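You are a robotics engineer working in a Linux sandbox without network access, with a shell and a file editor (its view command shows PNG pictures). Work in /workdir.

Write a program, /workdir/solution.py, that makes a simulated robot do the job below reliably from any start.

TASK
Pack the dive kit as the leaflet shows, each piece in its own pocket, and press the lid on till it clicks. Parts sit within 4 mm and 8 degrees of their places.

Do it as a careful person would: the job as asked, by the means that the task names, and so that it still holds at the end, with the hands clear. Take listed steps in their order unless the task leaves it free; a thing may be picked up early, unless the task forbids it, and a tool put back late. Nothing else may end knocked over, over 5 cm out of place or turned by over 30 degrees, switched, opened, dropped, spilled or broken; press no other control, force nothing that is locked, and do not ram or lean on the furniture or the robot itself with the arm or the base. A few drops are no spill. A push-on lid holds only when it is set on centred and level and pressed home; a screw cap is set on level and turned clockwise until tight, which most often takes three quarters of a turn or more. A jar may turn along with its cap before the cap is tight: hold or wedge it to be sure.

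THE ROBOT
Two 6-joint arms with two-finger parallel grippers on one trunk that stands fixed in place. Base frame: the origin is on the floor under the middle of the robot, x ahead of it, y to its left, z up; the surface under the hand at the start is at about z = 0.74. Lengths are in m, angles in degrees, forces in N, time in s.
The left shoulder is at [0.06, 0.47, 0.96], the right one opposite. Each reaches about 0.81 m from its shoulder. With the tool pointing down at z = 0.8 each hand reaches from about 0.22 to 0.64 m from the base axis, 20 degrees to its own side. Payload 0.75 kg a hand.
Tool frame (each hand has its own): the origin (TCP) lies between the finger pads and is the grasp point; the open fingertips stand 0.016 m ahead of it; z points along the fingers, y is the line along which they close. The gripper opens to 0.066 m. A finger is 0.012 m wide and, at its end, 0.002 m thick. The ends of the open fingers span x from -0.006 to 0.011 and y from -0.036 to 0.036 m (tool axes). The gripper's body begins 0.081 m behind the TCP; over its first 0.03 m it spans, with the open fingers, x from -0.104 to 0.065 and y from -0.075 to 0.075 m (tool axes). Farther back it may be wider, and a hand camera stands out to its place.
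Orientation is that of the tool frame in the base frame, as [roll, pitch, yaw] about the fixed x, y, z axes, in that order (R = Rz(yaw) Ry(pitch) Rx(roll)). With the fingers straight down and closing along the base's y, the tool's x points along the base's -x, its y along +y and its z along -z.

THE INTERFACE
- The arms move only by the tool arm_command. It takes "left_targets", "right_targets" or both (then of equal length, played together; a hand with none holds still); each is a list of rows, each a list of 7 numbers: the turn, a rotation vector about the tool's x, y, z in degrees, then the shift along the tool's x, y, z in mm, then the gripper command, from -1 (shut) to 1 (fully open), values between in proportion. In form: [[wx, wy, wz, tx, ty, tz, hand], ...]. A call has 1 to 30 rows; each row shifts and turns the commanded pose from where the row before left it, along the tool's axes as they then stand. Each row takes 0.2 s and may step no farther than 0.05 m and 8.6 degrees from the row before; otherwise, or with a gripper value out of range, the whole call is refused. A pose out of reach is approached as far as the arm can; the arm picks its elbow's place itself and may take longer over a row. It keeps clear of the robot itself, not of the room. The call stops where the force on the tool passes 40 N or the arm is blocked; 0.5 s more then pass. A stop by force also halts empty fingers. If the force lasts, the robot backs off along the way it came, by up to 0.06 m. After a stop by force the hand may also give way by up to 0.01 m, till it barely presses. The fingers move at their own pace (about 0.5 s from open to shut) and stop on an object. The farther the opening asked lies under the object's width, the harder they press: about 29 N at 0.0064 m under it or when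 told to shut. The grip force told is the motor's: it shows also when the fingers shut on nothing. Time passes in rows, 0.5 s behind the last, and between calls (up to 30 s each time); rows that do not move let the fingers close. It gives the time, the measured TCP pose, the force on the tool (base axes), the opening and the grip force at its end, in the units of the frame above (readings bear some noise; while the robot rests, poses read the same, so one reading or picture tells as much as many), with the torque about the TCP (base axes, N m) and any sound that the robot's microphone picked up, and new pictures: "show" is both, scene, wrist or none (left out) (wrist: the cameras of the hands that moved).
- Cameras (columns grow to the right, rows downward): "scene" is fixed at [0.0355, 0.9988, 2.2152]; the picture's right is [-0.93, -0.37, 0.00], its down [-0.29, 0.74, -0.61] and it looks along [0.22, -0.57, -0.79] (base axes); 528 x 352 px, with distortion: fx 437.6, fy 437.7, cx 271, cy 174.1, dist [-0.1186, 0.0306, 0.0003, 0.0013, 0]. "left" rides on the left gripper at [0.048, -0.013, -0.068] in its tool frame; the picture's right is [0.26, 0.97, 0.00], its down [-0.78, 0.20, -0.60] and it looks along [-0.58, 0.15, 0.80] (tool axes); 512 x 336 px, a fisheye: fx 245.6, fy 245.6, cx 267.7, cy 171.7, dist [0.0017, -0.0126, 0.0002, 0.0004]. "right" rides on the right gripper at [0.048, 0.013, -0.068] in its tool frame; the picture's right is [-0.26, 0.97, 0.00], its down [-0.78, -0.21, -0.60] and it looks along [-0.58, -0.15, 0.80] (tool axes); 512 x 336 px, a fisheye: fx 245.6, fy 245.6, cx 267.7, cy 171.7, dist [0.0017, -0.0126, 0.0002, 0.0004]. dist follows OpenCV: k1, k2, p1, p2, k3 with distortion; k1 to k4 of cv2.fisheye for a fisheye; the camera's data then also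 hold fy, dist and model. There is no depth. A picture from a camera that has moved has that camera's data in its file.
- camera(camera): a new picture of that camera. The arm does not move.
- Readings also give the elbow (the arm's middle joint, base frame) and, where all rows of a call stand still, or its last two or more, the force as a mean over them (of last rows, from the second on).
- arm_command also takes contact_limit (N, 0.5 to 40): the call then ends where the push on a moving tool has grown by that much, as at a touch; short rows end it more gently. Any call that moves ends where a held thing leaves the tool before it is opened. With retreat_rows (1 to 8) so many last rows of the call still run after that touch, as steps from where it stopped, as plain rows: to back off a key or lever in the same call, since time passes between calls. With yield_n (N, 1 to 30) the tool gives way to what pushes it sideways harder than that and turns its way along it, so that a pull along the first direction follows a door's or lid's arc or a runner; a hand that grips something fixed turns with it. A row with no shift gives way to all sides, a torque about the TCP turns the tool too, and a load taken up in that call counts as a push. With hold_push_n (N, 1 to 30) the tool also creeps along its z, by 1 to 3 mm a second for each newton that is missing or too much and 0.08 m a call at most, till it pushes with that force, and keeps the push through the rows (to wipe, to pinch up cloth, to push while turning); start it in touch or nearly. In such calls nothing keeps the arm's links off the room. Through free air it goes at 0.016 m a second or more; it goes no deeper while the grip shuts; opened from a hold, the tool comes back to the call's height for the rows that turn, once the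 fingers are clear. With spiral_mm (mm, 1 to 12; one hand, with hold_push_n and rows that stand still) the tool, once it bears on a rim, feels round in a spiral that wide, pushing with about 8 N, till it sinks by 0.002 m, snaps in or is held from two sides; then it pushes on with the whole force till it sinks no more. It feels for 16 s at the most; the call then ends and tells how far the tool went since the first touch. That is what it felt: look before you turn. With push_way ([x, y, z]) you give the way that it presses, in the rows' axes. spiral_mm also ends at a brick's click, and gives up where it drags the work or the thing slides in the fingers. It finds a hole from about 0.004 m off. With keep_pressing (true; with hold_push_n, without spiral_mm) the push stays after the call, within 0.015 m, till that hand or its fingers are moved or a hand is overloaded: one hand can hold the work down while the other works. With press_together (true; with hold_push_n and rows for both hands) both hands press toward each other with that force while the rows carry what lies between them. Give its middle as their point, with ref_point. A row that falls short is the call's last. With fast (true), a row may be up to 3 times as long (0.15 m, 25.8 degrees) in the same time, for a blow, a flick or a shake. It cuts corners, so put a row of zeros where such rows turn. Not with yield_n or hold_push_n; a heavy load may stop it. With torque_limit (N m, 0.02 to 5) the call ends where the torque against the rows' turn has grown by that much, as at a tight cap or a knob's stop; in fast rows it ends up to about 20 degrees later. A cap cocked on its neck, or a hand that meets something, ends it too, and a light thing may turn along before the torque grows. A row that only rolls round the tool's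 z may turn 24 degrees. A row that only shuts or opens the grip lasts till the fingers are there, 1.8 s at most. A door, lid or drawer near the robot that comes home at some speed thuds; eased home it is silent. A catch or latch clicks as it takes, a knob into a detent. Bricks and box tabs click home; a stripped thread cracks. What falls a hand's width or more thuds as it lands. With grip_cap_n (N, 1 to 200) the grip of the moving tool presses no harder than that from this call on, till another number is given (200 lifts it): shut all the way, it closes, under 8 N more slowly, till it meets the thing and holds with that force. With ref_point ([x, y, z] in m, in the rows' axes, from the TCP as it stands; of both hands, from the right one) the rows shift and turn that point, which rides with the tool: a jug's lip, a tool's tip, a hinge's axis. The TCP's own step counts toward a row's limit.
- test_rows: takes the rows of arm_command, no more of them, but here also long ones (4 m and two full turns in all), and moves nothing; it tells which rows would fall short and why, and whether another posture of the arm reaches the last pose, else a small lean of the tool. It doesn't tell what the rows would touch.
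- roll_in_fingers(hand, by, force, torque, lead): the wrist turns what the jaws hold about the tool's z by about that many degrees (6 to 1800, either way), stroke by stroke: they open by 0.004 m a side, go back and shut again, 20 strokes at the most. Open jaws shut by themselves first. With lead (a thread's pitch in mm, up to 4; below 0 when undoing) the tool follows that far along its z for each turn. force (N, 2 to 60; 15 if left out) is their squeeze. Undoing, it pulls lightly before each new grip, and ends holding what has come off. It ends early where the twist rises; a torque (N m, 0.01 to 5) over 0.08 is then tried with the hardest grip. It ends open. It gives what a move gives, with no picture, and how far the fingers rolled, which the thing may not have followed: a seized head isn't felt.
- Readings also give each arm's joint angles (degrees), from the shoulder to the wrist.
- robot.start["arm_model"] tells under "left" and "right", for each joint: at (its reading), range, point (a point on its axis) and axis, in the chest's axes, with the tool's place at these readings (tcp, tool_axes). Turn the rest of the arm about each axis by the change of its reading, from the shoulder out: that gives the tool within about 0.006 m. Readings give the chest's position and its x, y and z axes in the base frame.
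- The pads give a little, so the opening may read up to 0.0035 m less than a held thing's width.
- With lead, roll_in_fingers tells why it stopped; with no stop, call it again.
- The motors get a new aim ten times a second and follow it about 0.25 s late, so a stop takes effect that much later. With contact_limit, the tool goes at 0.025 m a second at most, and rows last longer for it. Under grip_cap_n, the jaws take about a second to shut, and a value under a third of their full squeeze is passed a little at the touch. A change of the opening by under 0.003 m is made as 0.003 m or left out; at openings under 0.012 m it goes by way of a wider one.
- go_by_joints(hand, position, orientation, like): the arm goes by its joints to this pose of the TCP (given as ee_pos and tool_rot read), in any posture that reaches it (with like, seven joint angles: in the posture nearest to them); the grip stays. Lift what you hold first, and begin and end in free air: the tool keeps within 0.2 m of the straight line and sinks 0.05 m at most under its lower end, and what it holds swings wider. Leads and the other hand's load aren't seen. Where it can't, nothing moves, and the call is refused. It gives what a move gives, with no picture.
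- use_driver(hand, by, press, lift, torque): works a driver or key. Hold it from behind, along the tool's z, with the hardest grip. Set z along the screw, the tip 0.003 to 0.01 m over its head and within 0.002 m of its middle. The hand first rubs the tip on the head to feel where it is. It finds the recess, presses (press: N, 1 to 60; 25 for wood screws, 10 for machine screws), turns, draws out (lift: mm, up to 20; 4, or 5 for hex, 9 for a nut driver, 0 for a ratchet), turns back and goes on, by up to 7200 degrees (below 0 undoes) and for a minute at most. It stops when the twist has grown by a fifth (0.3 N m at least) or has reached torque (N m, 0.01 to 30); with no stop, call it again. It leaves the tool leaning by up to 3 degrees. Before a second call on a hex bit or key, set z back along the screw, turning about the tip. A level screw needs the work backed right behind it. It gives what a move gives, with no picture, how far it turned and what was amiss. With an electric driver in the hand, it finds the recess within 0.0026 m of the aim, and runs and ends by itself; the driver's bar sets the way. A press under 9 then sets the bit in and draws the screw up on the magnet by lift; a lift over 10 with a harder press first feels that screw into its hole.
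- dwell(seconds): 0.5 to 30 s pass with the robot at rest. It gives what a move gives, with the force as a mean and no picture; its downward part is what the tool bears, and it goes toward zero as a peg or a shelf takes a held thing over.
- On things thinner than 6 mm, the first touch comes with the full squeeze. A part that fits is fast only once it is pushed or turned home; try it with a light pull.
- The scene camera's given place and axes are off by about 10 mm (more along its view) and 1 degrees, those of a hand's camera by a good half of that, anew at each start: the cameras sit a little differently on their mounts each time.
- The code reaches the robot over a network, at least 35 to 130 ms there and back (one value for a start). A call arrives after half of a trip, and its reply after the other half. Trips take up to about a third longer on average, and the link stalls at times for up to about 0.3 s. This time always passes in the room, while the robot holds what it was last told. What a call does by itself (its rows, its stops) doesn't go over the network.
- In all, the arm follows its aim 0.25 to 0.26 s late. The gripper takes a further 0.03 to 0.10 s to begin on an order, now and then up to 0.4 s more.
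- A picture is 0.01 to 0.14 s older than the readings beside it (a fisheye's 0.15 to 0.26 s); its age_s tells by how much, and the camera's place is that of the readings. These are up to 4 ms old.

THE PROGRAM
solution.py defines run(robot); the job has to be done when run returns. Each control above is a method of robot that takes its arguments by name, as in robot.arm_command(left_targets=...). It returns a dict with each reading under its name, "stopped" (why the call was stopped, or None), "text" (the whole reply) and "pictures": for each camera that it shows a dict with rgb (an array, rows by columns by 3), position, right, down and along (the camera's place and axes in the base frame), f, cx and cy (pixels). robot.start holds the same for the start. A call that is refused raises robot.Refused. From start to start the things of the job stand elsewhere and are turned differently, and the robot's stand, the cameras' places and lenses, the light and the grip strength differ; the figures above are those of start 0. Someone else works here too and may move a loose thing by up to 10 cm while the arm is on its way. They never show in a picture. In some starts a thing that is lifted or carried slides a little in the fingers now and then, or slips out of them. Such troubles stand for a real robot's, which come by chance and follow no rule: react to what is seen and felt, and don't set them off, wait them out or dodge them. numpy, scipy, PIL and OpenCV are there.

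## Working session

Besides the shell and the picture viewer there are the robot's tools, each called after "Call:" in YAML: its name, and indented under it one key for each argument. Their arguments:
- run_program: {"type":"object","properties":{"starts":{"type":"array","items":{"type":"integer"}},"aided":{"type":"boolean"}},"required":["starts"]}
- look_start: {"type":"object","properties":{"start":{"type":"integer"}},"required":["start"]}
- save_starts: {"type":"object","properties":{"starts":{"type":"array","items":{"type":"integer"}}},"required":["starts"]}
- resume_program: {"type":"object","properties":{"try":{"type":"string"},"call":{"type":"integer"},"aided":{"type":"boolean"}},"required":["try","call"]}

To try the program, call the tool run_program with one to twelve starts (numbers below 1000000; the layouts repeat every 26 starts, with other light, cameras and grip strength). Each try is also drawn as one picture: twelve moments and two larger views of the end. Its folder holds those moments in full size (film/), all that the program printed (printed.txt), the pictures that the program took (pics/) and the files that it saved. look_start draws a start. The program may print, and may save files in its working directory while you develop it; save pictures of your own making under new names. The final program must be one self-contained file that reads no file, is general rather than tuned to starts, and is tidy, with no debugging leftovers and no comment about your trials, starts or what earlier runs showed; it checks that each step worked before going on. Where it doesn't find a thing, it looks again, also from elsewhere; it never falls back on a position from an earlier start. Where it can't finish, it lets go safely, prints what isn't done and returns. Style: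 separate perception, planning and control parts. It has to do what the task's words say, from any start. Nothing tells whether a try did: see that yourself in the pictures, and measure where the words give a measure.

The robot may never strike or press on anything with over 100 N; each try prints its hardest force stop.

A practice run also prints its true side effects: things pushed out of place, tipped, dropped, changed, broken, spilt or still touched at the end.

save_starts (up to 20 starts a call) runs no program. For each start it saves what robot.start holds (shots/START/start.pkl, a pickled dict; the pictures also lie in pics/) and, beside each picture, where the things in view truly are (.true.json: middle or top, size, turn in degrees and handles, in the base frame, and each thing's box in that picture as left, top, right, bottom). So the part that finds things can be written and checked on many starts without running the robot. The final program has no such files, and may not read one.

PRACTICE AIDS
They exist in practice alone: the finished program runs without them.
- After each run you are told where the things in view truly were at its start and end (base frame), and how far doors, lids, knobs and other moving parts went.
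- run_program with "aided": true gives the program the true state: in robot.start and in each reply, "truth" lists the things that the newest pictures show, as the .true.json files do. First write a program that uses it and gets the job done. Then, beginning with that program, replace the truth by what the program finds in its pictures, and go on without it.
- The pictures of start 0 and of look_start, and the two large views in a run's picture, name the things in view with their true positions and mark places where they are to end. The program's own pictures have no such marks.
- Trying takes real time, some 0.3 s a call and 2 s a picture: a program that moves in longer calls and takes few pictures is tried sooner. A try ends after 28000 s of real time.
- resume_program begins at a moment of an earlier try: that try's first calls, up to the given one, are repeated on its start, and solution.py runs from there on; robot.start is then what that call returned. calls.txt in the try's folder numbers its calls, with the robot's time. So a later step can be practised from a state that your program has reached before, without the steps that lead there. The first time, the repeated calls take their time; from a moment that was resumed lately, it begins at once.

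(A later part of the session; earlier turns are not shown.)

View /workdir/view/w8.png

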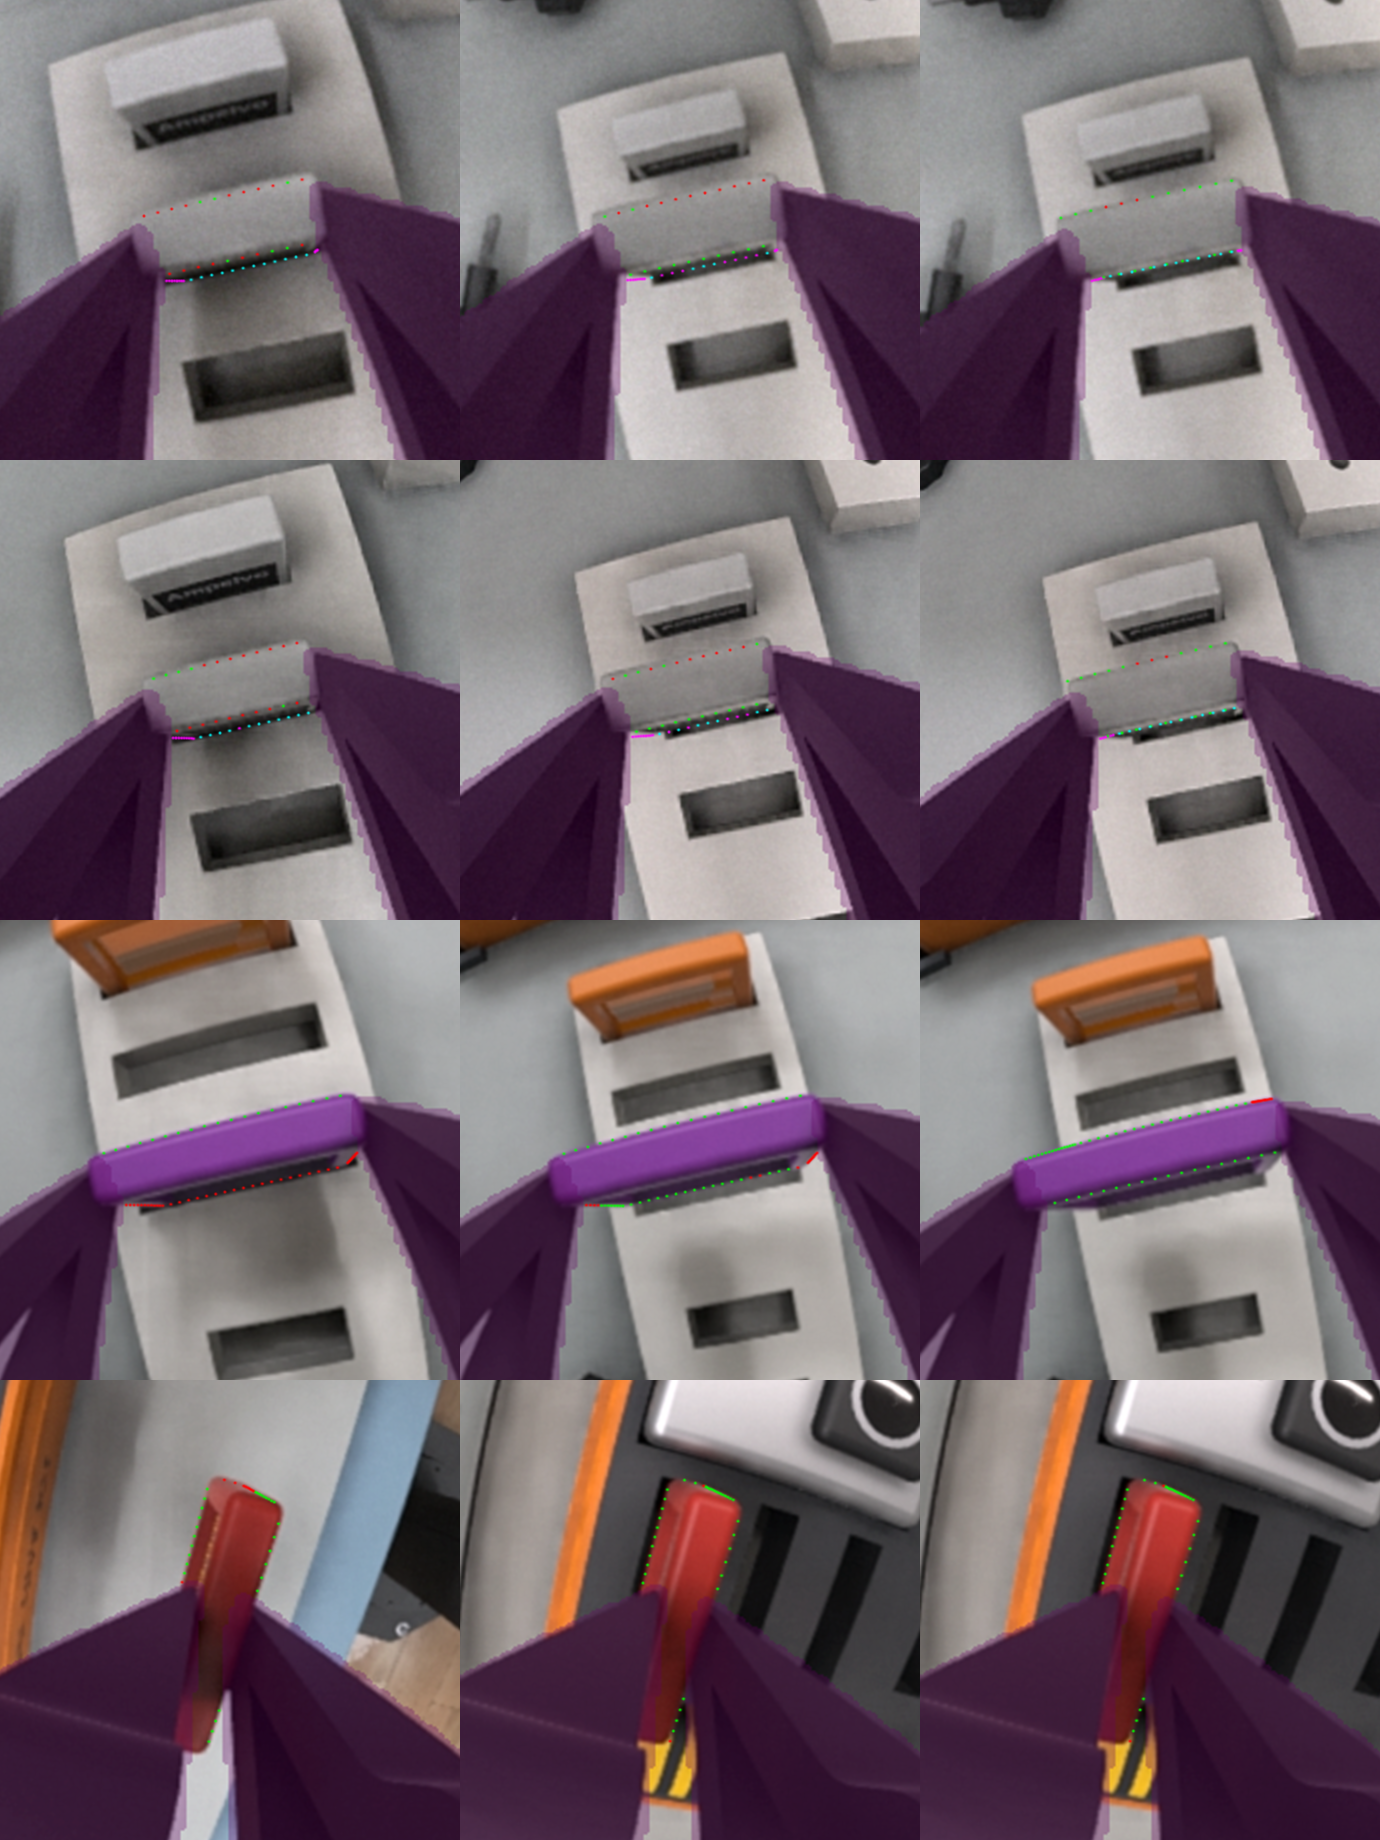

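```bash
cd /workdir; ls; wc -l src/*.py; ls runs | tail -20; cat dev/build.sh
```

```text
__pycache__
alltrue.txt
dev
pics
runs
shots
solution.py
src
start0
view
    16 src/00_head.py
   173 src/10_geometry.py
   212 src/20_shapes.py
    57 src/22_gripper.py
   238 src/24_things.py
   286 src/30_vision.py
    94 src/34_calibration.py
   378 src/36_parts.py
   122 src/40_motion.py
   295 src/44_grasping.py
   191 src/60_arm.py
   300 src/64_worker.py
   202 src/70_job.py
  2564 total
020_start65
021_start1
021_start3
021_start5
021_start7
022_start12
022_start16
022_start23
022_start5
023_start0
023_start2
023_start4
023_start6
023_start8
024_start10
024_start11
024_start12
024_start13
024_start14
024_start9
#!/bin/bash
# build.sh [extra files]: src + extras -> solution.py
cd /workdir; cat src/*.py "$@" > solution.py; python -m py_compile solution.py
```

```bash
cd /workdir; cat src/00_head.py src/10_geometry.py src/20_shapes.py src/22_gripper.py src/24_things.py
```

```text
"""Pack the dive kit as the leaflet shows and press the lid on.

Lengths are in mm and angles in degrees; a pose is a 4 x 4 matrix. The file has
five parts: geometry, models of the things, perception, planning and control,
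followed by the job itself.
"""
import copy
import itertools
from dataclasses import dataclass, replace
from functools import cached_property

import cv2
import numpy as np
from scipy.optimize import least_squares
from scipy.spatial import ConvexHull
from scipy.spatial.transform import Rotation


# ======================================================================
# Geometry
# ======================================================================

X_AXIS, Y_AXIS, Z_AXIS = np.eye(3)


def norm(v):
    return np.linalg.norm(v, axis=-1)


def unit(v):
    return v / (norm(v)[..., None] + 1e-12)


def dot(a, b):
    return (a * b).sum(-1)


def ramp(x, low, high):
    """0 at low, 1 at high and constant beyond."""
    return np.clip((x - low) / (high - low), 0.0, 1.0)


def wrap(angle):
    return (angle + 180.0) % 360.0 - 180.0


def pose(position=(0, 0, 0), turn=(0, 0, 0)):
    """Poses from positions and rotation vectors; both may be stacked."""
    position, turn = np.asarray(position, float), np.asarray(turn, float)
    stack = np.broadcast_shapes(position.shape, turn.shape)[:-1]
    rotation = Rotation.from_rotvec(turn.reshape(-1, 3), degrees=True).as_matrix()
    result = np.zeros(stack + (4, 4))
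    result[..., :3, :3] = rotation.reshape(turn.shape[:-1] + (3, 3))
    result[..., :3, 3] = position
    result[..., 3, 3] = 1.0
    return result


def about(axis, angle):
    return pose(turn=np.multiply.outer(np.asarray(angle, float), axis))


def frame(x_axis, y_axis, position=(0, 0, 0)):
    result = pose(position)
    result[:3, :3] = np.column_stack([x_axis, y_axis, np.cross(x_axis, y_axis)])
    return result


def inverse(T):
    result = np.array(T)
    result[..., :3, :3] = np.swapaxes(T[..., :3, :3], -1, -2)
    result[..., :3, 3] = -np.einsum('...ji,...j->...i', T[..., :3, :3], T[..., :3, 3])
    return result


def carry(T, points):
    """Points given in the frame T (or in each of a stack of frames), seen from outside."""
    moved = np.asarray(points, float) @ np.swapaxes(T[..., :3, :3], -1, -2)
    return moved + (T[:3, 3] if T.ndim == 2 else T[..., None, :3, 3])


def nudge(T, twist):
    """Shift by twist[:3] and turn about the pose's own origin by twist[3:], in outer axes."""
    twist = np.asarray(twist, float)
    result = pose(turn=twist[..., 3:]) @ T
    result[..., :3, 3] = T[..., :3, 3] + twist[..., :3]
    return result


def raised(T, height):
    return pose(np.multiply.outer(height, Z_AXIS)) @ T


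def twist_between(start, end):
    """The twist that nudges start to end."""
    turn = end[..., :3, :3] @ np.swapaxes(start[..., :3, :3], -1, -2)
    vector = Rotation.from_matrix(turn.reshape(-1, 3, 3)).as_rotvec(degrees=True)
    return np.concatenate([end[..., :3, 3] - start[..., :3, 3],
                           vector.reshape(turn.shape[:-2] + (3,))], -1)


def gap(a, b):
    """Distance and angle between two poses."""
    twist = twist_between(a, b)
    return norm(twist[..., :3]), norm(twist[..., 3:])


def angle_between(a, b):
    return np.degrees(np.arccos(np.clip(dot(unit(a), unit(b)), -1.0, 1.0)))


def heading(v):
    return np.degrees(np.arctan2(v[..., 1], v[..., 0]))


def spread(*sigmas, axes=np.eye(4)):
    """Information matrix of a twist whose errors along and about some axes are independent."""
    turn = np.kron(np.eye(2), axes[:3, :3])
    return turn / np.square(sigmas) @ turn.T


class Kinematics:
    """One arm: the ideal chain that the readings follow, and its calibrated true counterpart."""

    ELBOW = np.array([59.55, 0.0, 300.0])
    FOREARM, HAND = 300.0, 200.0
    LOWEST = np.array([-170.0, -60.0, 17.0, -125.0, 7.0, -170.0])
    HIGHEST = np.array([170.0, 70.4, 165.0, 125.0, 106.0, 170.0])

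    def __init__(self, side):
        self.sign = 1.0 if side == 'right' else -1.0
        self.shoulder = np.array([60.0, -470.0 * self.sign, 960.0])
        self.axes = np.array([self.sign * Z_AXIS, Y_AXIS, Y_AXIS,
                              self.sign * Z_AXIS, Y_AXIS, self.sign * Z_AXIS])
        self.links = pose([self.shoulder, (0, 0, 0), self.ELBOW,
                           (0, 0, self.FOREARM), (0, 0, 0), (0, 0, 0)])
        self.offsets = np.zeros(6)
        self.stand = np.eye(4)
        self.flange = np.eye(4)

    def chain(self, joints):
        """Ideal frames of the six joints and of the tool."""
        frames, current = [], np.eye(4)
        for index, (link, axis) in enumerate(zip(self.links, self.axes)):
            current = current @ link @ about(axis, joints[..., index])
            frames.append(current)
        return frames + [current @ pose((0, 0, self.HAND))]

    def ideal_tool(self, joints):
        return self.chain(joints)[-1]

    def ideal_joints(self, tool):
        """Elbow-up, wrist-down solution; NaN where the wrist is out of reach."""
        wrist = tool[..., :3, 3] - self.HAND * tool[..., :3, 2] - self.shoulder
        upper, crook = norm(self.ELBOW), np.arctan2(self.ELBOW[0], self.ELBOW[2])
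        cosine = (dot(wrist, wrist) - upper ** 2 - self.FOREARM ** 2) / (2 * upper * self.FOREARM)
        bend = np.arccos(np.where(np.abs(cosine) <= 1.0, cosine, np.nan))
        waist = np.arctan2(wrist[..., 1], wrist[..., 0])
        lift = (np.arctan2(norm(wrist[..., :2]), wrist[..., 2])
                - np.arctan2(self.FOREARM * np.sin(bend), upper + self.FOREARM * np.cos(bend)))
        pitch = lift + bend
        out = np.stack([np.cos(waist), np.sin(waist), 0 * waist], -1)
        cos, sin = np.cos(pitch)[..., None], np.sin(pitch)[..., None]
        forearm = np.stack([cos * out - sin * Z_AXIS, np.cross(Z_AXIS, out),
                            sin * out + cos * Z_AXIS], -2)
        hand = forearm @ tool[..., :3, :3]
        return np.degrees(np.stack([
            self.sign * waist, lift - crook, bend + crook,
            self.sign * np.arctan2(hand[..., 1, 2], hand[..., 0, 2]),
            np.arccos(np.clip(hand[..., 2, 2], -1.0, 1.0)),
            self.sign * np.arctan2(hand[..., 2, 1], -hand[..., 2, 0])], -1))

    def tool(self, joints):
        return self.stand @ self.ideal_tool(joints + self.offsets) @ self.flange

    def joints(self, tool):
        return self.ideal_joints(inverse(self.stand) @ tool @ inverse(self.flange)) - self.offsets

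    def jacobian(self, joints):
        """Twist of the tool for one degree of each joint."""
        frames = self.chain(joints + self.offsets)
        axes = np.array([T[:3, :3] @ axis for T, axis in zip(frames, self.axes)])
        levers = frames[-1][:3, 3] - np.array([T[:3, 3] for T in frames[:-1]])
        return np.vstack([np.radians(np.cross(axes, levers)).T, axes.T])

    def margin(self, joints):
        """Degrees left to the nearest joint limit; negative where out of reach."""
        room = np.minimum(joints - self.LOWEST, self.HIGHEST - joints).min(-1)
        return np.nan_to_num(room, nan=-99.0)


# ======================================================================
# Models: shapes
# ======================================================================

ANY, DARK, DIM, CLEAR, WHITE, SILVER, YELLOW, GREEN, BLUE, RED, PURPLE, ORANGE = range(12)
SAMPLE_STEP = 2.5


class Columns:
    """A record of arrays of equal length, whose rows can be chosen and joined."""

    @classmethod
    def join(cls, pieces):
        return cls(*map(np.concatenate, zip(*(vars(piece).values() for piece in pieces))))

    def __getitem__(self, chosen):
        return type(self)(*(values[chosen] for values in vars(self).values()))


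@dataclass
class Edges(Columns):
    """Points along a shape's edges, with the normals of the two faces that meet there."""
    point: np.ndarray
    tangent: np.ndarray
    left: np.ndarray
    right: np.ndarray
    inward: np.ndarray      # towards the tone of a painted edge; zero for the edge of a solid
    radius: np.ndarray
    tone: np.ndarray
    crisp: np.ndarray       # whether the edge also shows between two visible faces
    floor: np.ndarray       # a pocket's floor edge: its mouth as x, y, half sizes and height
    owner: np.ndarray       # index of the edge's solid in its shape; -1 for a painted edge

    @staticmethod
    def along(start, end, left, right, tone, radius=0.0, inward=(0, 0, 0), crisp=False,
              floor=(0, 0, 0, 0, 0), step=SAMPLE_STEP):
        length = norm(end - start)
        count = int(length / step + 0.5) or int(length > 0.3 * step)
        share = (np.arange(count) + 0.5) / max(count, 1)
        shared = (unit(end - start), left, right, inward, radius, tone, crisp, floor, -1)
        return Edges(start + share[:, None] * (end - start),
                     *(np.repeat(np.array([value]), count, 0) for value in shared))


class Solid:
    """A convex body: the hull of some corners, grown all round by a radius."""

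    def __init__(self, corners, tone=ANY, radius=0.0):
        self.corners, self.tone, self.radius = np.array(corners, float), tone, radius
        self.hull = ConvexHull(self.corners)
        planes = self.hull.equations
        planes = planes[np.unique(planes.round(5) + 0.0, axis=0, return_index=True)[1]]
        self.normals, self.offsets = planes[:, :3], radius - planes[:, 3]
        self.low, self.high = self.corners.min(0) - radius, self.corners.max(0) + radius
        self.extent = norm(self.corners).max() + radius

    def edges(self, step=SAMPLE_STEP):
        normals, pieces = self.hull.equations[:, :3], []
        for face, neighbours in enumerate(self.hull.neighbors):
            for opposite, other in enumerate(neighbours):
                fold = angle_between(normals[face], normals[other])
                if other > face and fold > 1.0:
                    start, end = self.corners[np.delete(self.hull.simplices[face], opposite)]
                    pieces.append(Edges.along(
                        start, end, normals[face], normals[other], self.tone, self.radius,
                        crisp=fold > 50 and self.radius < 1.3, step=step))
        return Edges.join(pieces)

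    def blocks(self, eye, points, margin):
        """Whether the sight lines from eye to the points pass through the body grown by margin."""
        room = self.offsets + margin - self.normals @ eye
        rate = (points - eye) @ self.normals.T
        crossing = room / np.where(np.abs(rate) < 1e-9, 1e-9, rate)
        enter = np.where(rate < 0, crossing, 0.0).max(-1)
        leave = np.where(rate >= 0, crossing, 1.0).min(-1)
        return np.maximum(enter, 0.0) < np.minimum(leave, 1.0)

    def distance(self, points):
        """A lower bound of the distance from the body, negative inside."""
        return (points @ self.normals.T - self.offsets).max(-1)


def rectangle(width, depth, x=0.0, y=0.0, corner=0.0):
    """Outline, anticlockwise, optionally with round corners."""
    arc = np.radians(np.linspace(0, 90, 5) if corner else [45.0])
    outline = []
    for quarter, (sx, sy) in enumerate([(1, 1), (-1, 1), (-1, -1), (1, -1)]):
        turn = arc + quarter * np.pi / 2
        centre = (x + sx * (width / 2 - corner), y + sy * (depth / 2 - corner))
        outline.append(centre + corner * np.column_stack([np.cos(turn), np.sin(turn)]))
    return np.vstack(outline)


def circle(diameter, x=0.0, y=0.0, sides=24):
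    turn = np.arange(sides) * 2 * np.pi / sides
    return (x, y) + diameter / 2 * np.column_stack([np.cos(turn), np.sin(turn)])


def at_height(outline, z):
    return np.column_stack([outline, np.full(len(outline), float(z))])


def prism(outline, bottom, top, tone=ANY, radius=0.0):
    return Solid(np.vstack([at_height(outline, bottom + radius),
                            at_height(outline, top - radius)]), tone, radius)


def box(width, depth, bottom, top, tone=ANY, radius=0.0, x=0.0, y=0.0):
    return prism(rectangle(width - 2 * radius, depth - 2 * radius, x, y),
                 bottom, top, tone, radius)


def cylinder(diameter, bottom, top, tone=ANY, radius=0.0, x=0.0, y=0.0, sides=24):
    return prism(circle(diameter - 2 * radius, x, y, sides), bottom, top, tone, radius)


def painted(outline, z, tone, face=np.eye(4), outside=False, floor=(0, 0, 0, 0, 0),
            step=SAMPLE_STEP):
    """Border of a patch at height z of the frame face; the tone lies inside or outside it."""
    corners, normal = carry(face, at_height(outline, z)), face[:3, 2]
    side = -1.0 if outside else 1.0
    return Edges.join([
        Edges.along(start, end, normal, normal, tone, floor=floor, step=step,
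                    inward=side * unit(np.cross(normal, end - start)))
        for start, end in zip(corners, np.roll(corners, -1, 0))])


@dataclass
class Contour(Columns):
    """The edges of a shape that show from one side, in the shape's frame."""
    point: np.ndarray
    tangent: np.ndarray
    outward: np.ndarray     # across the edge and the sight line, away from the tone
    tone: np.ndarray
    certain: np.ndarray     # outlines and painted edges, as opposed to mere creases


class Shape:
    """Convex solids with painted patches."""

    def __init__(self, solids, patches=(), step=SAMPLE_STEP):
        self.solids = solids
        pieces = [solid.edges(step) for solid in solids]
        for index, piece in enumerate(pieces):
            piece.owner[:] = index
        self.edges = Edges.join(pieces + list(patches))
        self.low = np.min([solid.low for solid in solids], 0)
        self.high = np.max([solid.high for solid in solids], 0)
        self.size = self.high - self.low
        self.extent = max(solid.extent for solid in solids)

    @cached_property
    def balls(self):
        """Centres and radii of balls along the edges, which stand for the shape in collision checks."""
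        centres = [np.vstack([solid.corners, solid.edges(12).point]) for solid in self.solids]
        radii = [np.full(len(some), solid.radius) for some, solid in zip(centres, self.solids)]
        return np.vstack(centres), np.concatenate(radii)

    @cached_property
    def patched(self):
        """Whether each of the two faces at each edge bears a painted patch."""
        edges = self.edges
        normals = np.unique(edges.left[edges.inward.any(1)], axis=0)
        return (np.stack([edges.left, edges.right]) @ normals.T > 0.99).any(-1)

    def blocks(self, eye, points, margin):
        return np.any([solid.blocks(eye, points, margin)
                       for solid in self.solids if solid.tone != CLEAR], 0)

    def distance(self, points):
        return np.min([solid.distance(points) for solid in self.solids], 0)

    def bottom(self, placed):
        """Height of the lowest point at a pose or a stack of poses."""
        return np.min([carry(placed, solid.corners)[..., 2].min(-1) - solid.radius
                       for solid in self.solids], 0)

    def contour(self, eye, up=Z_AXIS):
        """What shows from eye. Faces of white bodies that do not look up lie in shade."""
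< truncated lines 371-376 >
...y(1)
        outline = ~paint & (facing[0] * facing[1] <= 0)
        brim = ~outline & edges.crisp & (shaded[0] != shaded[1])
        front = (facing.min(0) > 0.15 + 0.2 * murky) & (paint | edges.crisp)
        middle = unit(edges.left + edges.right)
        away = np.select([paint[:, None], brim[:, None]], [-edges.inward, (faces * shaded[..., None]).sum(0)], middle)
        tone = np.where(outline & shaded.any(0), SILVER, edges.tone)
        edges, sight, middle, away, tone, outline, paint, brim, murky = (
            values[outline | brim | front]
            for values in (edges, sight, middle, away, tone, outline, paint, brim, murky))
        across = unit(np.cross(edges.tangent, sight))
        outward = across * np.sign(dot(across, away))[:, None]
        point = edges.point + edges.radius[:, None] * np.where(outline[:, None], outward, middle)
        covered = np.zeros(len(point), bool)
        for index, solid in enumerate(self.solids):
            foreign = (edges.owner != index) & (solid.tone != CLEAR)
            covered |= foreign & solid.blocks(eye, point + outline[:, None] * 0.5 * outward, -0.15)
            alike = foreign & outline & (edges.tone == solid.tone)
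            if alike.any():
                outline &= ~(alike & solid.blocks(eye, point + outward - 200 * sight, 0.0))
        sunk = edges.floor[:, 2] > 0
        if sunk.any():
            mouth, start = edges.floor[sunk], point[sunk]
            top = start + sight[sunk] * ((mouth[:, 4] - start[:, 2]) / sight[sunk, 2])[:, None]
            covered[sunk] = (np.abs(top[:, :2] - mouth[:, :2]) > mouth[:, 2:4] - 1.5).any(1)
        return Contour(point, edges.tangent, outward, tone, (outline & ~murky) | paint | brim)[~covered]


# ======================================================================
# Models: the gripper (tool frame)
# ======================================================================

FULL_OPENING = 66.0
TIP = np.array([2.3, 0.0, 16.0])        # midway between the fingertips


def finger_section(z, outer_z=None):
    """Corners of the finger on the +y side, shut, where its inner face is at height z."""
    corners = []
    for level, start, slope in ((z, -0.15, 0.084), (z if outer_z is None else outer_z, 0.75, 0.412)):
        back = TIP[2] - level
        corners += [(x, start + slope * back, level) for x in (-2.7 - 0.32 * back, 7.35 + 0.22 * back)]
    return corners


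def both_fingers(corners, opening):
    return [(np.array(corners) + (0, opening / 2, 0)) * (1, side, 1) for side in (1, -1)]


def fingertips(opening):
    """The straight ends of the fingers, whose outlines tell where the camera sits."""
    wedge = finger_section(TIP[2]) + finger_section(-32.0)
    shape = Shape([Solid(corners, DARK) for corners in both_fingers(wedge, opening)], step=1.2)
    shape.edges.crisp[:] = False
    shape.edges = shape.edges[shape.edges.point[:, 2] > -14]
    return shape


def whole_fingers(opening):
    """All of the fingers that the hand's camera can see."""
    wedge = finger_section(TIP[2]) + finger_section(-90.0, -37.0)
    ring = [(x, y, z) for x, z in circle(21, 17, -49.5, sides=12) for y in (18, 25.5)]
    root = [(x, y, z) for x in (-25, 18.5) for y, z in ((12, -54), (27, -51), (6, -85), (26, -85))]
    return Shape([Solid(corners) for piece in (wedge, ring, root)
                  for corners in both_fingers(piece, opening)], step=20)


def gripper_balls(opening):
    """Centres and radii of balls that stand for the hand in collision checks."""
    balls = []
    for z in (16, 12, 7, 1, -6, -15, -25, -37):
        corners = np.array(finger_section(z))
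        if z < 5:
            corners = np.vstack([corners, (corners[::2] + corners[1::2]) / 2])
        balls += [(*point, 0.05 * (TIP[2] - z)) for point in np.vstack(both_fingers(corners, opening))]
    roots = [(17, 22, -50), (-16, 19, -55), (0, 19, -68)]
    balls += [(*point, 17) for point in np.vstack(both_fingers(roots, opening))]
    balls += [(x, y, -85, 20) for x in (-12, 12) for y in (-64, -32, 0, 32, 64)]
    balls += [(x, y, z, 20) for x, z in ((-50, -100), (-90, -107), (-100, -122)) for y in (-14, 14)]
    balls += [(50, y, -84, 19) for y in (-13, 13)]
    balls += [(0, 0, z, 42) for z in (-125, -165, -205)]
    balls = np.array(balls, float)
    return balls[:, :3], balls[:, 3]


# ======================================================================
# Models: the case and the kit
# ======================================================================

TABLE_TOP = 740.0
BOARD_TOP = 748.0

# The case's frame lies on the foam: x to the right as in the leaflet, y away from the robot.
FOAM_TOP = 788.0
FOAM = rectangle(269.2, 179.6)


@dataclass(frozen=True)
class Pocket:
    x: float
    y: float
    width: float
    length: float
    depth: float
    round: bool = False

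    def holds(self, points):
        """Whether points, in the case's frame, lie over the pocket."""
        return (np.abs(points[..., :2] - (self.x, self.y)) < (self.width / 2 + 1, self.length / 2 + 1)).all(-1)

    def edges(self):
        if self.round:
            return [painted(circle(self.width, self.x, self.y), 0, DARK, outside=True, step=3)]
        outline = rectangle(self.width, self.length, self.x, self.y)
        mouth = (self.x, self.y, self.width / 2, self.length / 2, 0)
        rim = painted(outline, 0, DARK, outside=True, step=4)
        floor = painted(outline, -self.depth, DARK, outside=True, floor=mouth, step=6)
        return [rim, floor] if self.width > 20 else [rim]


POCKETS = {
    'housing': [Pocket(-88, 50, 82.7, 60.8, 22)],
    'camera': [Pocket(-4, 50, 67.7, 48.7, 14)],
    'charger': [Pocket(64, 50, 51.6, 45.6, 14)],
    'light': [Pocket(88, -14, 41.5, 41.5, 16, True)],
    'buckle': [Pocket(x, -66, 41.6, 27.7, 11) for x in (30, 90)],
    'float': [Pocket(-68, -66, 111.7, 30.1, 15)],
    'red filter': [Pocket(-115, -14, 11.4, 53.5, 28)],
    'purple filter': [Pocket(-87, -14, 11.4, 53.5, 28)],
    'orange filter': [Pocket(-59, -14, 11.4, 53.5, 28)],
    'screw': [Pocket(118, y, 11, 11, 27, True) for y in (68, 30)],
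    'battery': [Pocket(x, -14, 12.5, 33.5, 19) for x in (-22, 6, 34)],
}


CASE = Shape([box(286, 196, BOARD_TOP - FOAM_TOP, 0)])
CASE.edges = Edges.join([painted(FOAM, 0, DARK, step=6)] + [
    edges for pockets in POCKETS.values() for pocket in pockets for edges in pocket.edges()])

# The fixture that the case sits in and the furniture around it, in the case's frame.
TABLE = box(3000, 3000, -500, TABLE_TOP - FOAM_TOP)
BOARD = box(880, 330, TABLE_TOP - FOAM_TOP, BOARD_TOP - FOAM_TOP, x=50, y=-18)
CRADLE = box(304, 214, BOARD_TOP - FOAM_TOP, -24)
RACK = box(210, 70, BOARD_TOP - FOAM_TOP, -24, x=293, y=-10)
SCREW_BLOCK = box(80, 34, BOARD_TOP - FOAM_TOP, -18, x=435, y=-74)
SIDE_WALL = box(400, 3000, -500, 1000, x=870)
SLOTS = ([Pocket(x, -10, 13, 55, 12) for x in (210, 240, 270)]
         + [Pocket(x, -10, 14, 35, 12) for x in (315, 345, 375)])
TABLE_SPAN = np.array([(-470.0, -215.0), (660.0, 360.0)])

# The room that the robot keeps about its own trunk, in the base frame.
TRUNK = box(300, 3000, 0, 2000)

# The leaflet's stand, from the middle of its foot, and the room left for it until it is found.
LEAFLET = Shape([Solid([(x, y, z) for x in (-210, 210) for y, z in ((-2.8, 0), (150, 265), (195, 0))])])
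LEAFLET.edges = painted(rectangle(420, 300, 0, 150), 0, WHITE, pose((0, 0, 5), (60, 0, 0)), step=10)
LEAFLET_ROOM = Solid([(x, y, z) for x in (-260, 330)
                      for y, z in ((135, -48), (285, 220), (520, 220), (520, -48))])


@dataclass(frozen=True)
class Grip:
    """A block of a part whose two faces across an axis the fingers may take."""
    low: tuple
    high: tuple
    axis: int
    cost: float = 0.0
    room: float = 1.5       # the least distance of the open fingers from the rest of the part

    @property
    def middle(self):
        return np.mean([self.low, self.high], 0)

    @property
    def width(self):
        return self.high[self.axis] - self.low[self.axis]


UPRIGHT, UPSIDE_DOWN = np.eye(4), about(X_AXIS, 180)
ON_SIDE = [about(X_AXIS, 90), about(X_AXIS, -90)]
ON_END = [about(Y_AXIS, 90), about(Y_AXIS, -90)]
ROUND = 24
LENS_GRIP_COST = 9.0


@dataclass(eq=False)
class Kind:
    """A kind of part. Its frame lies in its middle, with z up as it sits in its pocket."""
    name: str
    tone: int
    shape: Shape
    grips: list
    folds: int              # it looks the same after this fraction of a turn about its z
    rests: list             # ways to lie on a flat top, the usual ones first
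    usual_rests: int = 1
    turn: float = 0.0       # about z, from the case's frame to the packed part's
    lead: float = 0.0       # length of a thin end that enters the pocket ahead of the snug part
    probes: tuple = (12,)   # heights over a top at which it tells best from the shadows there
    flips: tuple = ()       # turns after which only its markings tell the difference
    weight: float = 0.0     # in N, where it is enough to bend the arm

    @property
    def twins(self):
        return about(Z_AXIS, np.arange(self.folds) * 360 / self.folds)

    def nearest_up(self, placed, usual=False):
        """Of the part's axes that point up in some rest, or some usual one, the steepest at a pose."""
        rests = self.rests[:self.usual_rests] if usual else self.rests
        ups = np.array([rest[2, :3] for rest in rests]) @ np.swapaxes(self.twins[:, :3, :3], 1, 2)
        ups = ups.reshape(-1, 3) @ placed[:3, :3].T
        return ups[ups[:, 2].argmax()]


def housing():
    latch = painted(rectangle(21.8, 21.4, 0, -5.4), 40.2, DARK, frame(-Y_AXIS, Z_AXIS))
    ring = painted(circle(23.4, 15.2), 19.7, DARK, outside=True)
    shape = Shape([box(80.4, 58.3, -20, 11, SILVER, 5.7), box(33.5, 33.5, 6, 19.7, DARK, 4.2, 15.2)],
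                  [ring, latch])
    grips = [Grip((-37, -29, -17), (37, 29, 9), 1), Grip((-37, -26, -20), (-6, 26, 11), 2, 2),
             Grip((-1.5, -7, 11), (31.9, 7, 17.4), 0, LENS_GRIP_COST, -0.5)]
    return Kind('housing', SILVER, shape, grips, 1, [UPRIGHT, *ON_END, *ON_SIDE, UPSIDE_DOWN],
                probes=(36, 20))


def action_camera():
    rings = [painted(circle(23.4, 15, -4.1), 15.8, DARK, outside=True),
             painted(circle(18.4, 15, -4.1), 15.8, DARK)]
    shape = Shape([box(65.7, 45.7, -15.5, 9.6, DARK, 3.5), box(26.7, 26.7, 7, 15.8, DARK, 2.2, 15, -4.1)],
                  rings)
    grips = [Grip((-31, -23, -14), (31, 23, 8), 1), Grip((-31, -21, -15.5), (-3, 21, 9.5), 2, 2),
             Grip((1.7, -8, 9.4), (28.3, 2, 15), 0, LENS_GRIP_COST, -0.7)]
    return Kind('camera', DARK, shape, grips, 1, [UPRIGHT, *ON_END, *ON_SIDE, UPSIDE_DOWN], probes=(20,))


def charger():
    slots = [painted(rectangle(33.6, 11.6, 0, y), 14, DARK) for y in (9, -9)]
    grips = [Grip((-23, -22, -12), (23, 22, 12), 1), Grip((-25, -20, -12), (25, 20, 12), 0)]
    return Kind('charger', WHITE, Shape([box(50, 44, -14, 14, WHITE, 4.1)], slots), grips, 2,
                [UPRIGHT, ON_SIDE[0], ON_END[0], UPSIDE_DOWN], probes=(22,), flips=(UPSIDE_DOWN,))


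def dive_light():
    shape = Shape([cylinder(39.6, -15, 14.3, GREEN, 1.5, sides=32)],
                  [painted(circle(32.4, sides=32), 15, GREEN, outside=True)])
    return Kind('light', GREEN, shape, [Grip((-4, -20, -14), (4, 20, 13.5), 1)], ROUND,
                [UPRIGHT, ON_SIDE[0], UPSIDE_DOWN], flips=(UPSIDE_DOWN,))


def buckle():
    prongs = [box(15.2, 2.9, -1.5, 12.6, BLUE, 0.8, 0, y) for y in (-6.35, 0, 6.35)]
    grips = [Grip((-7.5, -7.8, -1), (7.5, 7.8, 12.6), 1), Grip((-7.6, -7.8, -1), (7.6, 7.8, 12.6), 0, 0.5),
             Grip((-19, -13, -13), (19, 13, -0.5), 1), Grip((-20, -12, -13), (20, 12, -0.5), 0)]
    return Kind('buckle', BLUE, Shape([box(39.6, 25.6, -13, -0.4, BLUE, 1.9), *prongs]), grips, 2,
                [UPRIGHT, ON_SIDE[0], ON_END[0], UPSIDE_DOWN])


def dive_float():
    bands = Edges.join([painted(rectangle(4.5, 14, x), 14, DARK, about(X_AXIS, roll))
                        for x in (-30, 30) for roll in range(0, 360, 90)])
    shape = Shape([box(109.5, 27.5, -14, 14, YELLOW, 6.6)], [bands[np.abs(bands.tangent[:, 0]) < 0.5]])
    return Kind('float', YELLOW, shape, [Grip((-50, -14, -11), (50, 14, 11), 1)], 2, [UPRIGHT])


def colour_filter(name, tone):
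    grips = [Grip((-25, -5, -21), (25, 5, 21), 1), Grip((-26, -5, -21), (26, 5, 21), 0, 1)]
    return Kind(name, tone, Shape([box(51.5, 9.7, -22, 22, tone, 2.1)]), grips, 2,
                [UPRIGHT, ON_SIDE[0], ON_END[0]], turn=90)


def knob_screw():
    shape = Shape([cylinder(25.2, 9.8, 22.5, DARK, 2.3), cylinder(9.5, -6, 10.3, DARK, 0.3, sides=16),
                   cylinder(4.5, -22, -5.5, ANY, 0.3, sides=12)], step=2)
    return Kind('screw', DARK, shape, [Grip((-5, -12.5, 9.8), (5, 12.5, 22.5), 1)], ROUND,
                [ON_SIDE[0], UPSIDE_DOWN, about(X_AXIS, 72)], usual_rests=3, lead=16)


def battery():
    labels = [painted(rectangle(26.6, 19.4, 0, -3.9), 5.45, DARK, frame(way * X_AXIS, Z_AXIS))
              for way in (1, -1)]
    grips = [Grip((-15.5, -5.5, -16.5), (15.5, 5.5, 16.5), 1),
             Grip((-16, -5.5, -16.5), (16, 5.5, 16.5), 0, 1)]
    return Kind('battery', WHITE, Shape([box(31.8, 10.9, -17, 16.9, WHITE, 1.2)], labels), grips, 2,
                [UPRIGHT, ON_SIDE[0], ON_END[0], UPSIDE_DOWN], usual_rests=2, turn=90, probes=(12, 30),
                flips=(*ON_END, UPSIDE_DOWN))


LID_PLATE = 7.5                 # the top of the lid's plate, in the lid's frame
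LID_SEAT = pose((0, 0, 25))     # the lid as it lies on the case, before it is pressed home


def clear_lid():
    handle = [box(95.3, 15.6, 20, 31, DARK, 2.3)] + [box(11.6, 15.6, 3, 22, DARK, 2.3, x) for x in (-42, 42)]
    gasket = ([box(250, 1.8, -30.5, -25.2, DIM, 0.85, 0, y) for y in (98, -98)]
              + [box(1.8, 160, -30.5, -25.2, DIM, 0.85, x) for x in (143, -143)])
    shape = Shape([*handle, *gasket, box(286, 196, -31, LID_PLATE, CLEAR)])
    edges = shape.edges
    edges.crisp[:] = False
    sparse = np.arange(len(edges.point)) % 3 == 0
    shape.edges = edges[((edges.tone == DARK) & (edges.point[:, 2] > 8)) | ((edges.tone == DIM) & sparse)]
    return Kind('lid', DARK, shape, [Grip((-28, -7.8, 20), (28, 7.8, 31), 1)], 2, [UPRIGHT],
                probes=(58,), weight=4.5)


# The kit in the leaflet's order.
KIT = [housing(), action_camera(), charger(), dive_light(), buckle(), dive_float(),
       colour_filter('red filter', RED), colour_filter('purple filter', PURPLE),
       colour_filter('orange filter', ORANGE), battery(), knob_screw()]
LID = clear_lid()


def seat_in(pocket, kind):
    """The pose of a packed part in the case's frame."""
    return pose((pocket.x, pocket.y, -pocket.depth - kind.shape.low[2]), (0, 0, kind.turn))


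@dataclass(eq=False)
class Part:
    kind: Kind
    pose: np.ndarray
    packed: bool = False
    quality: float = 1.0    # of the last fit to a picture
```

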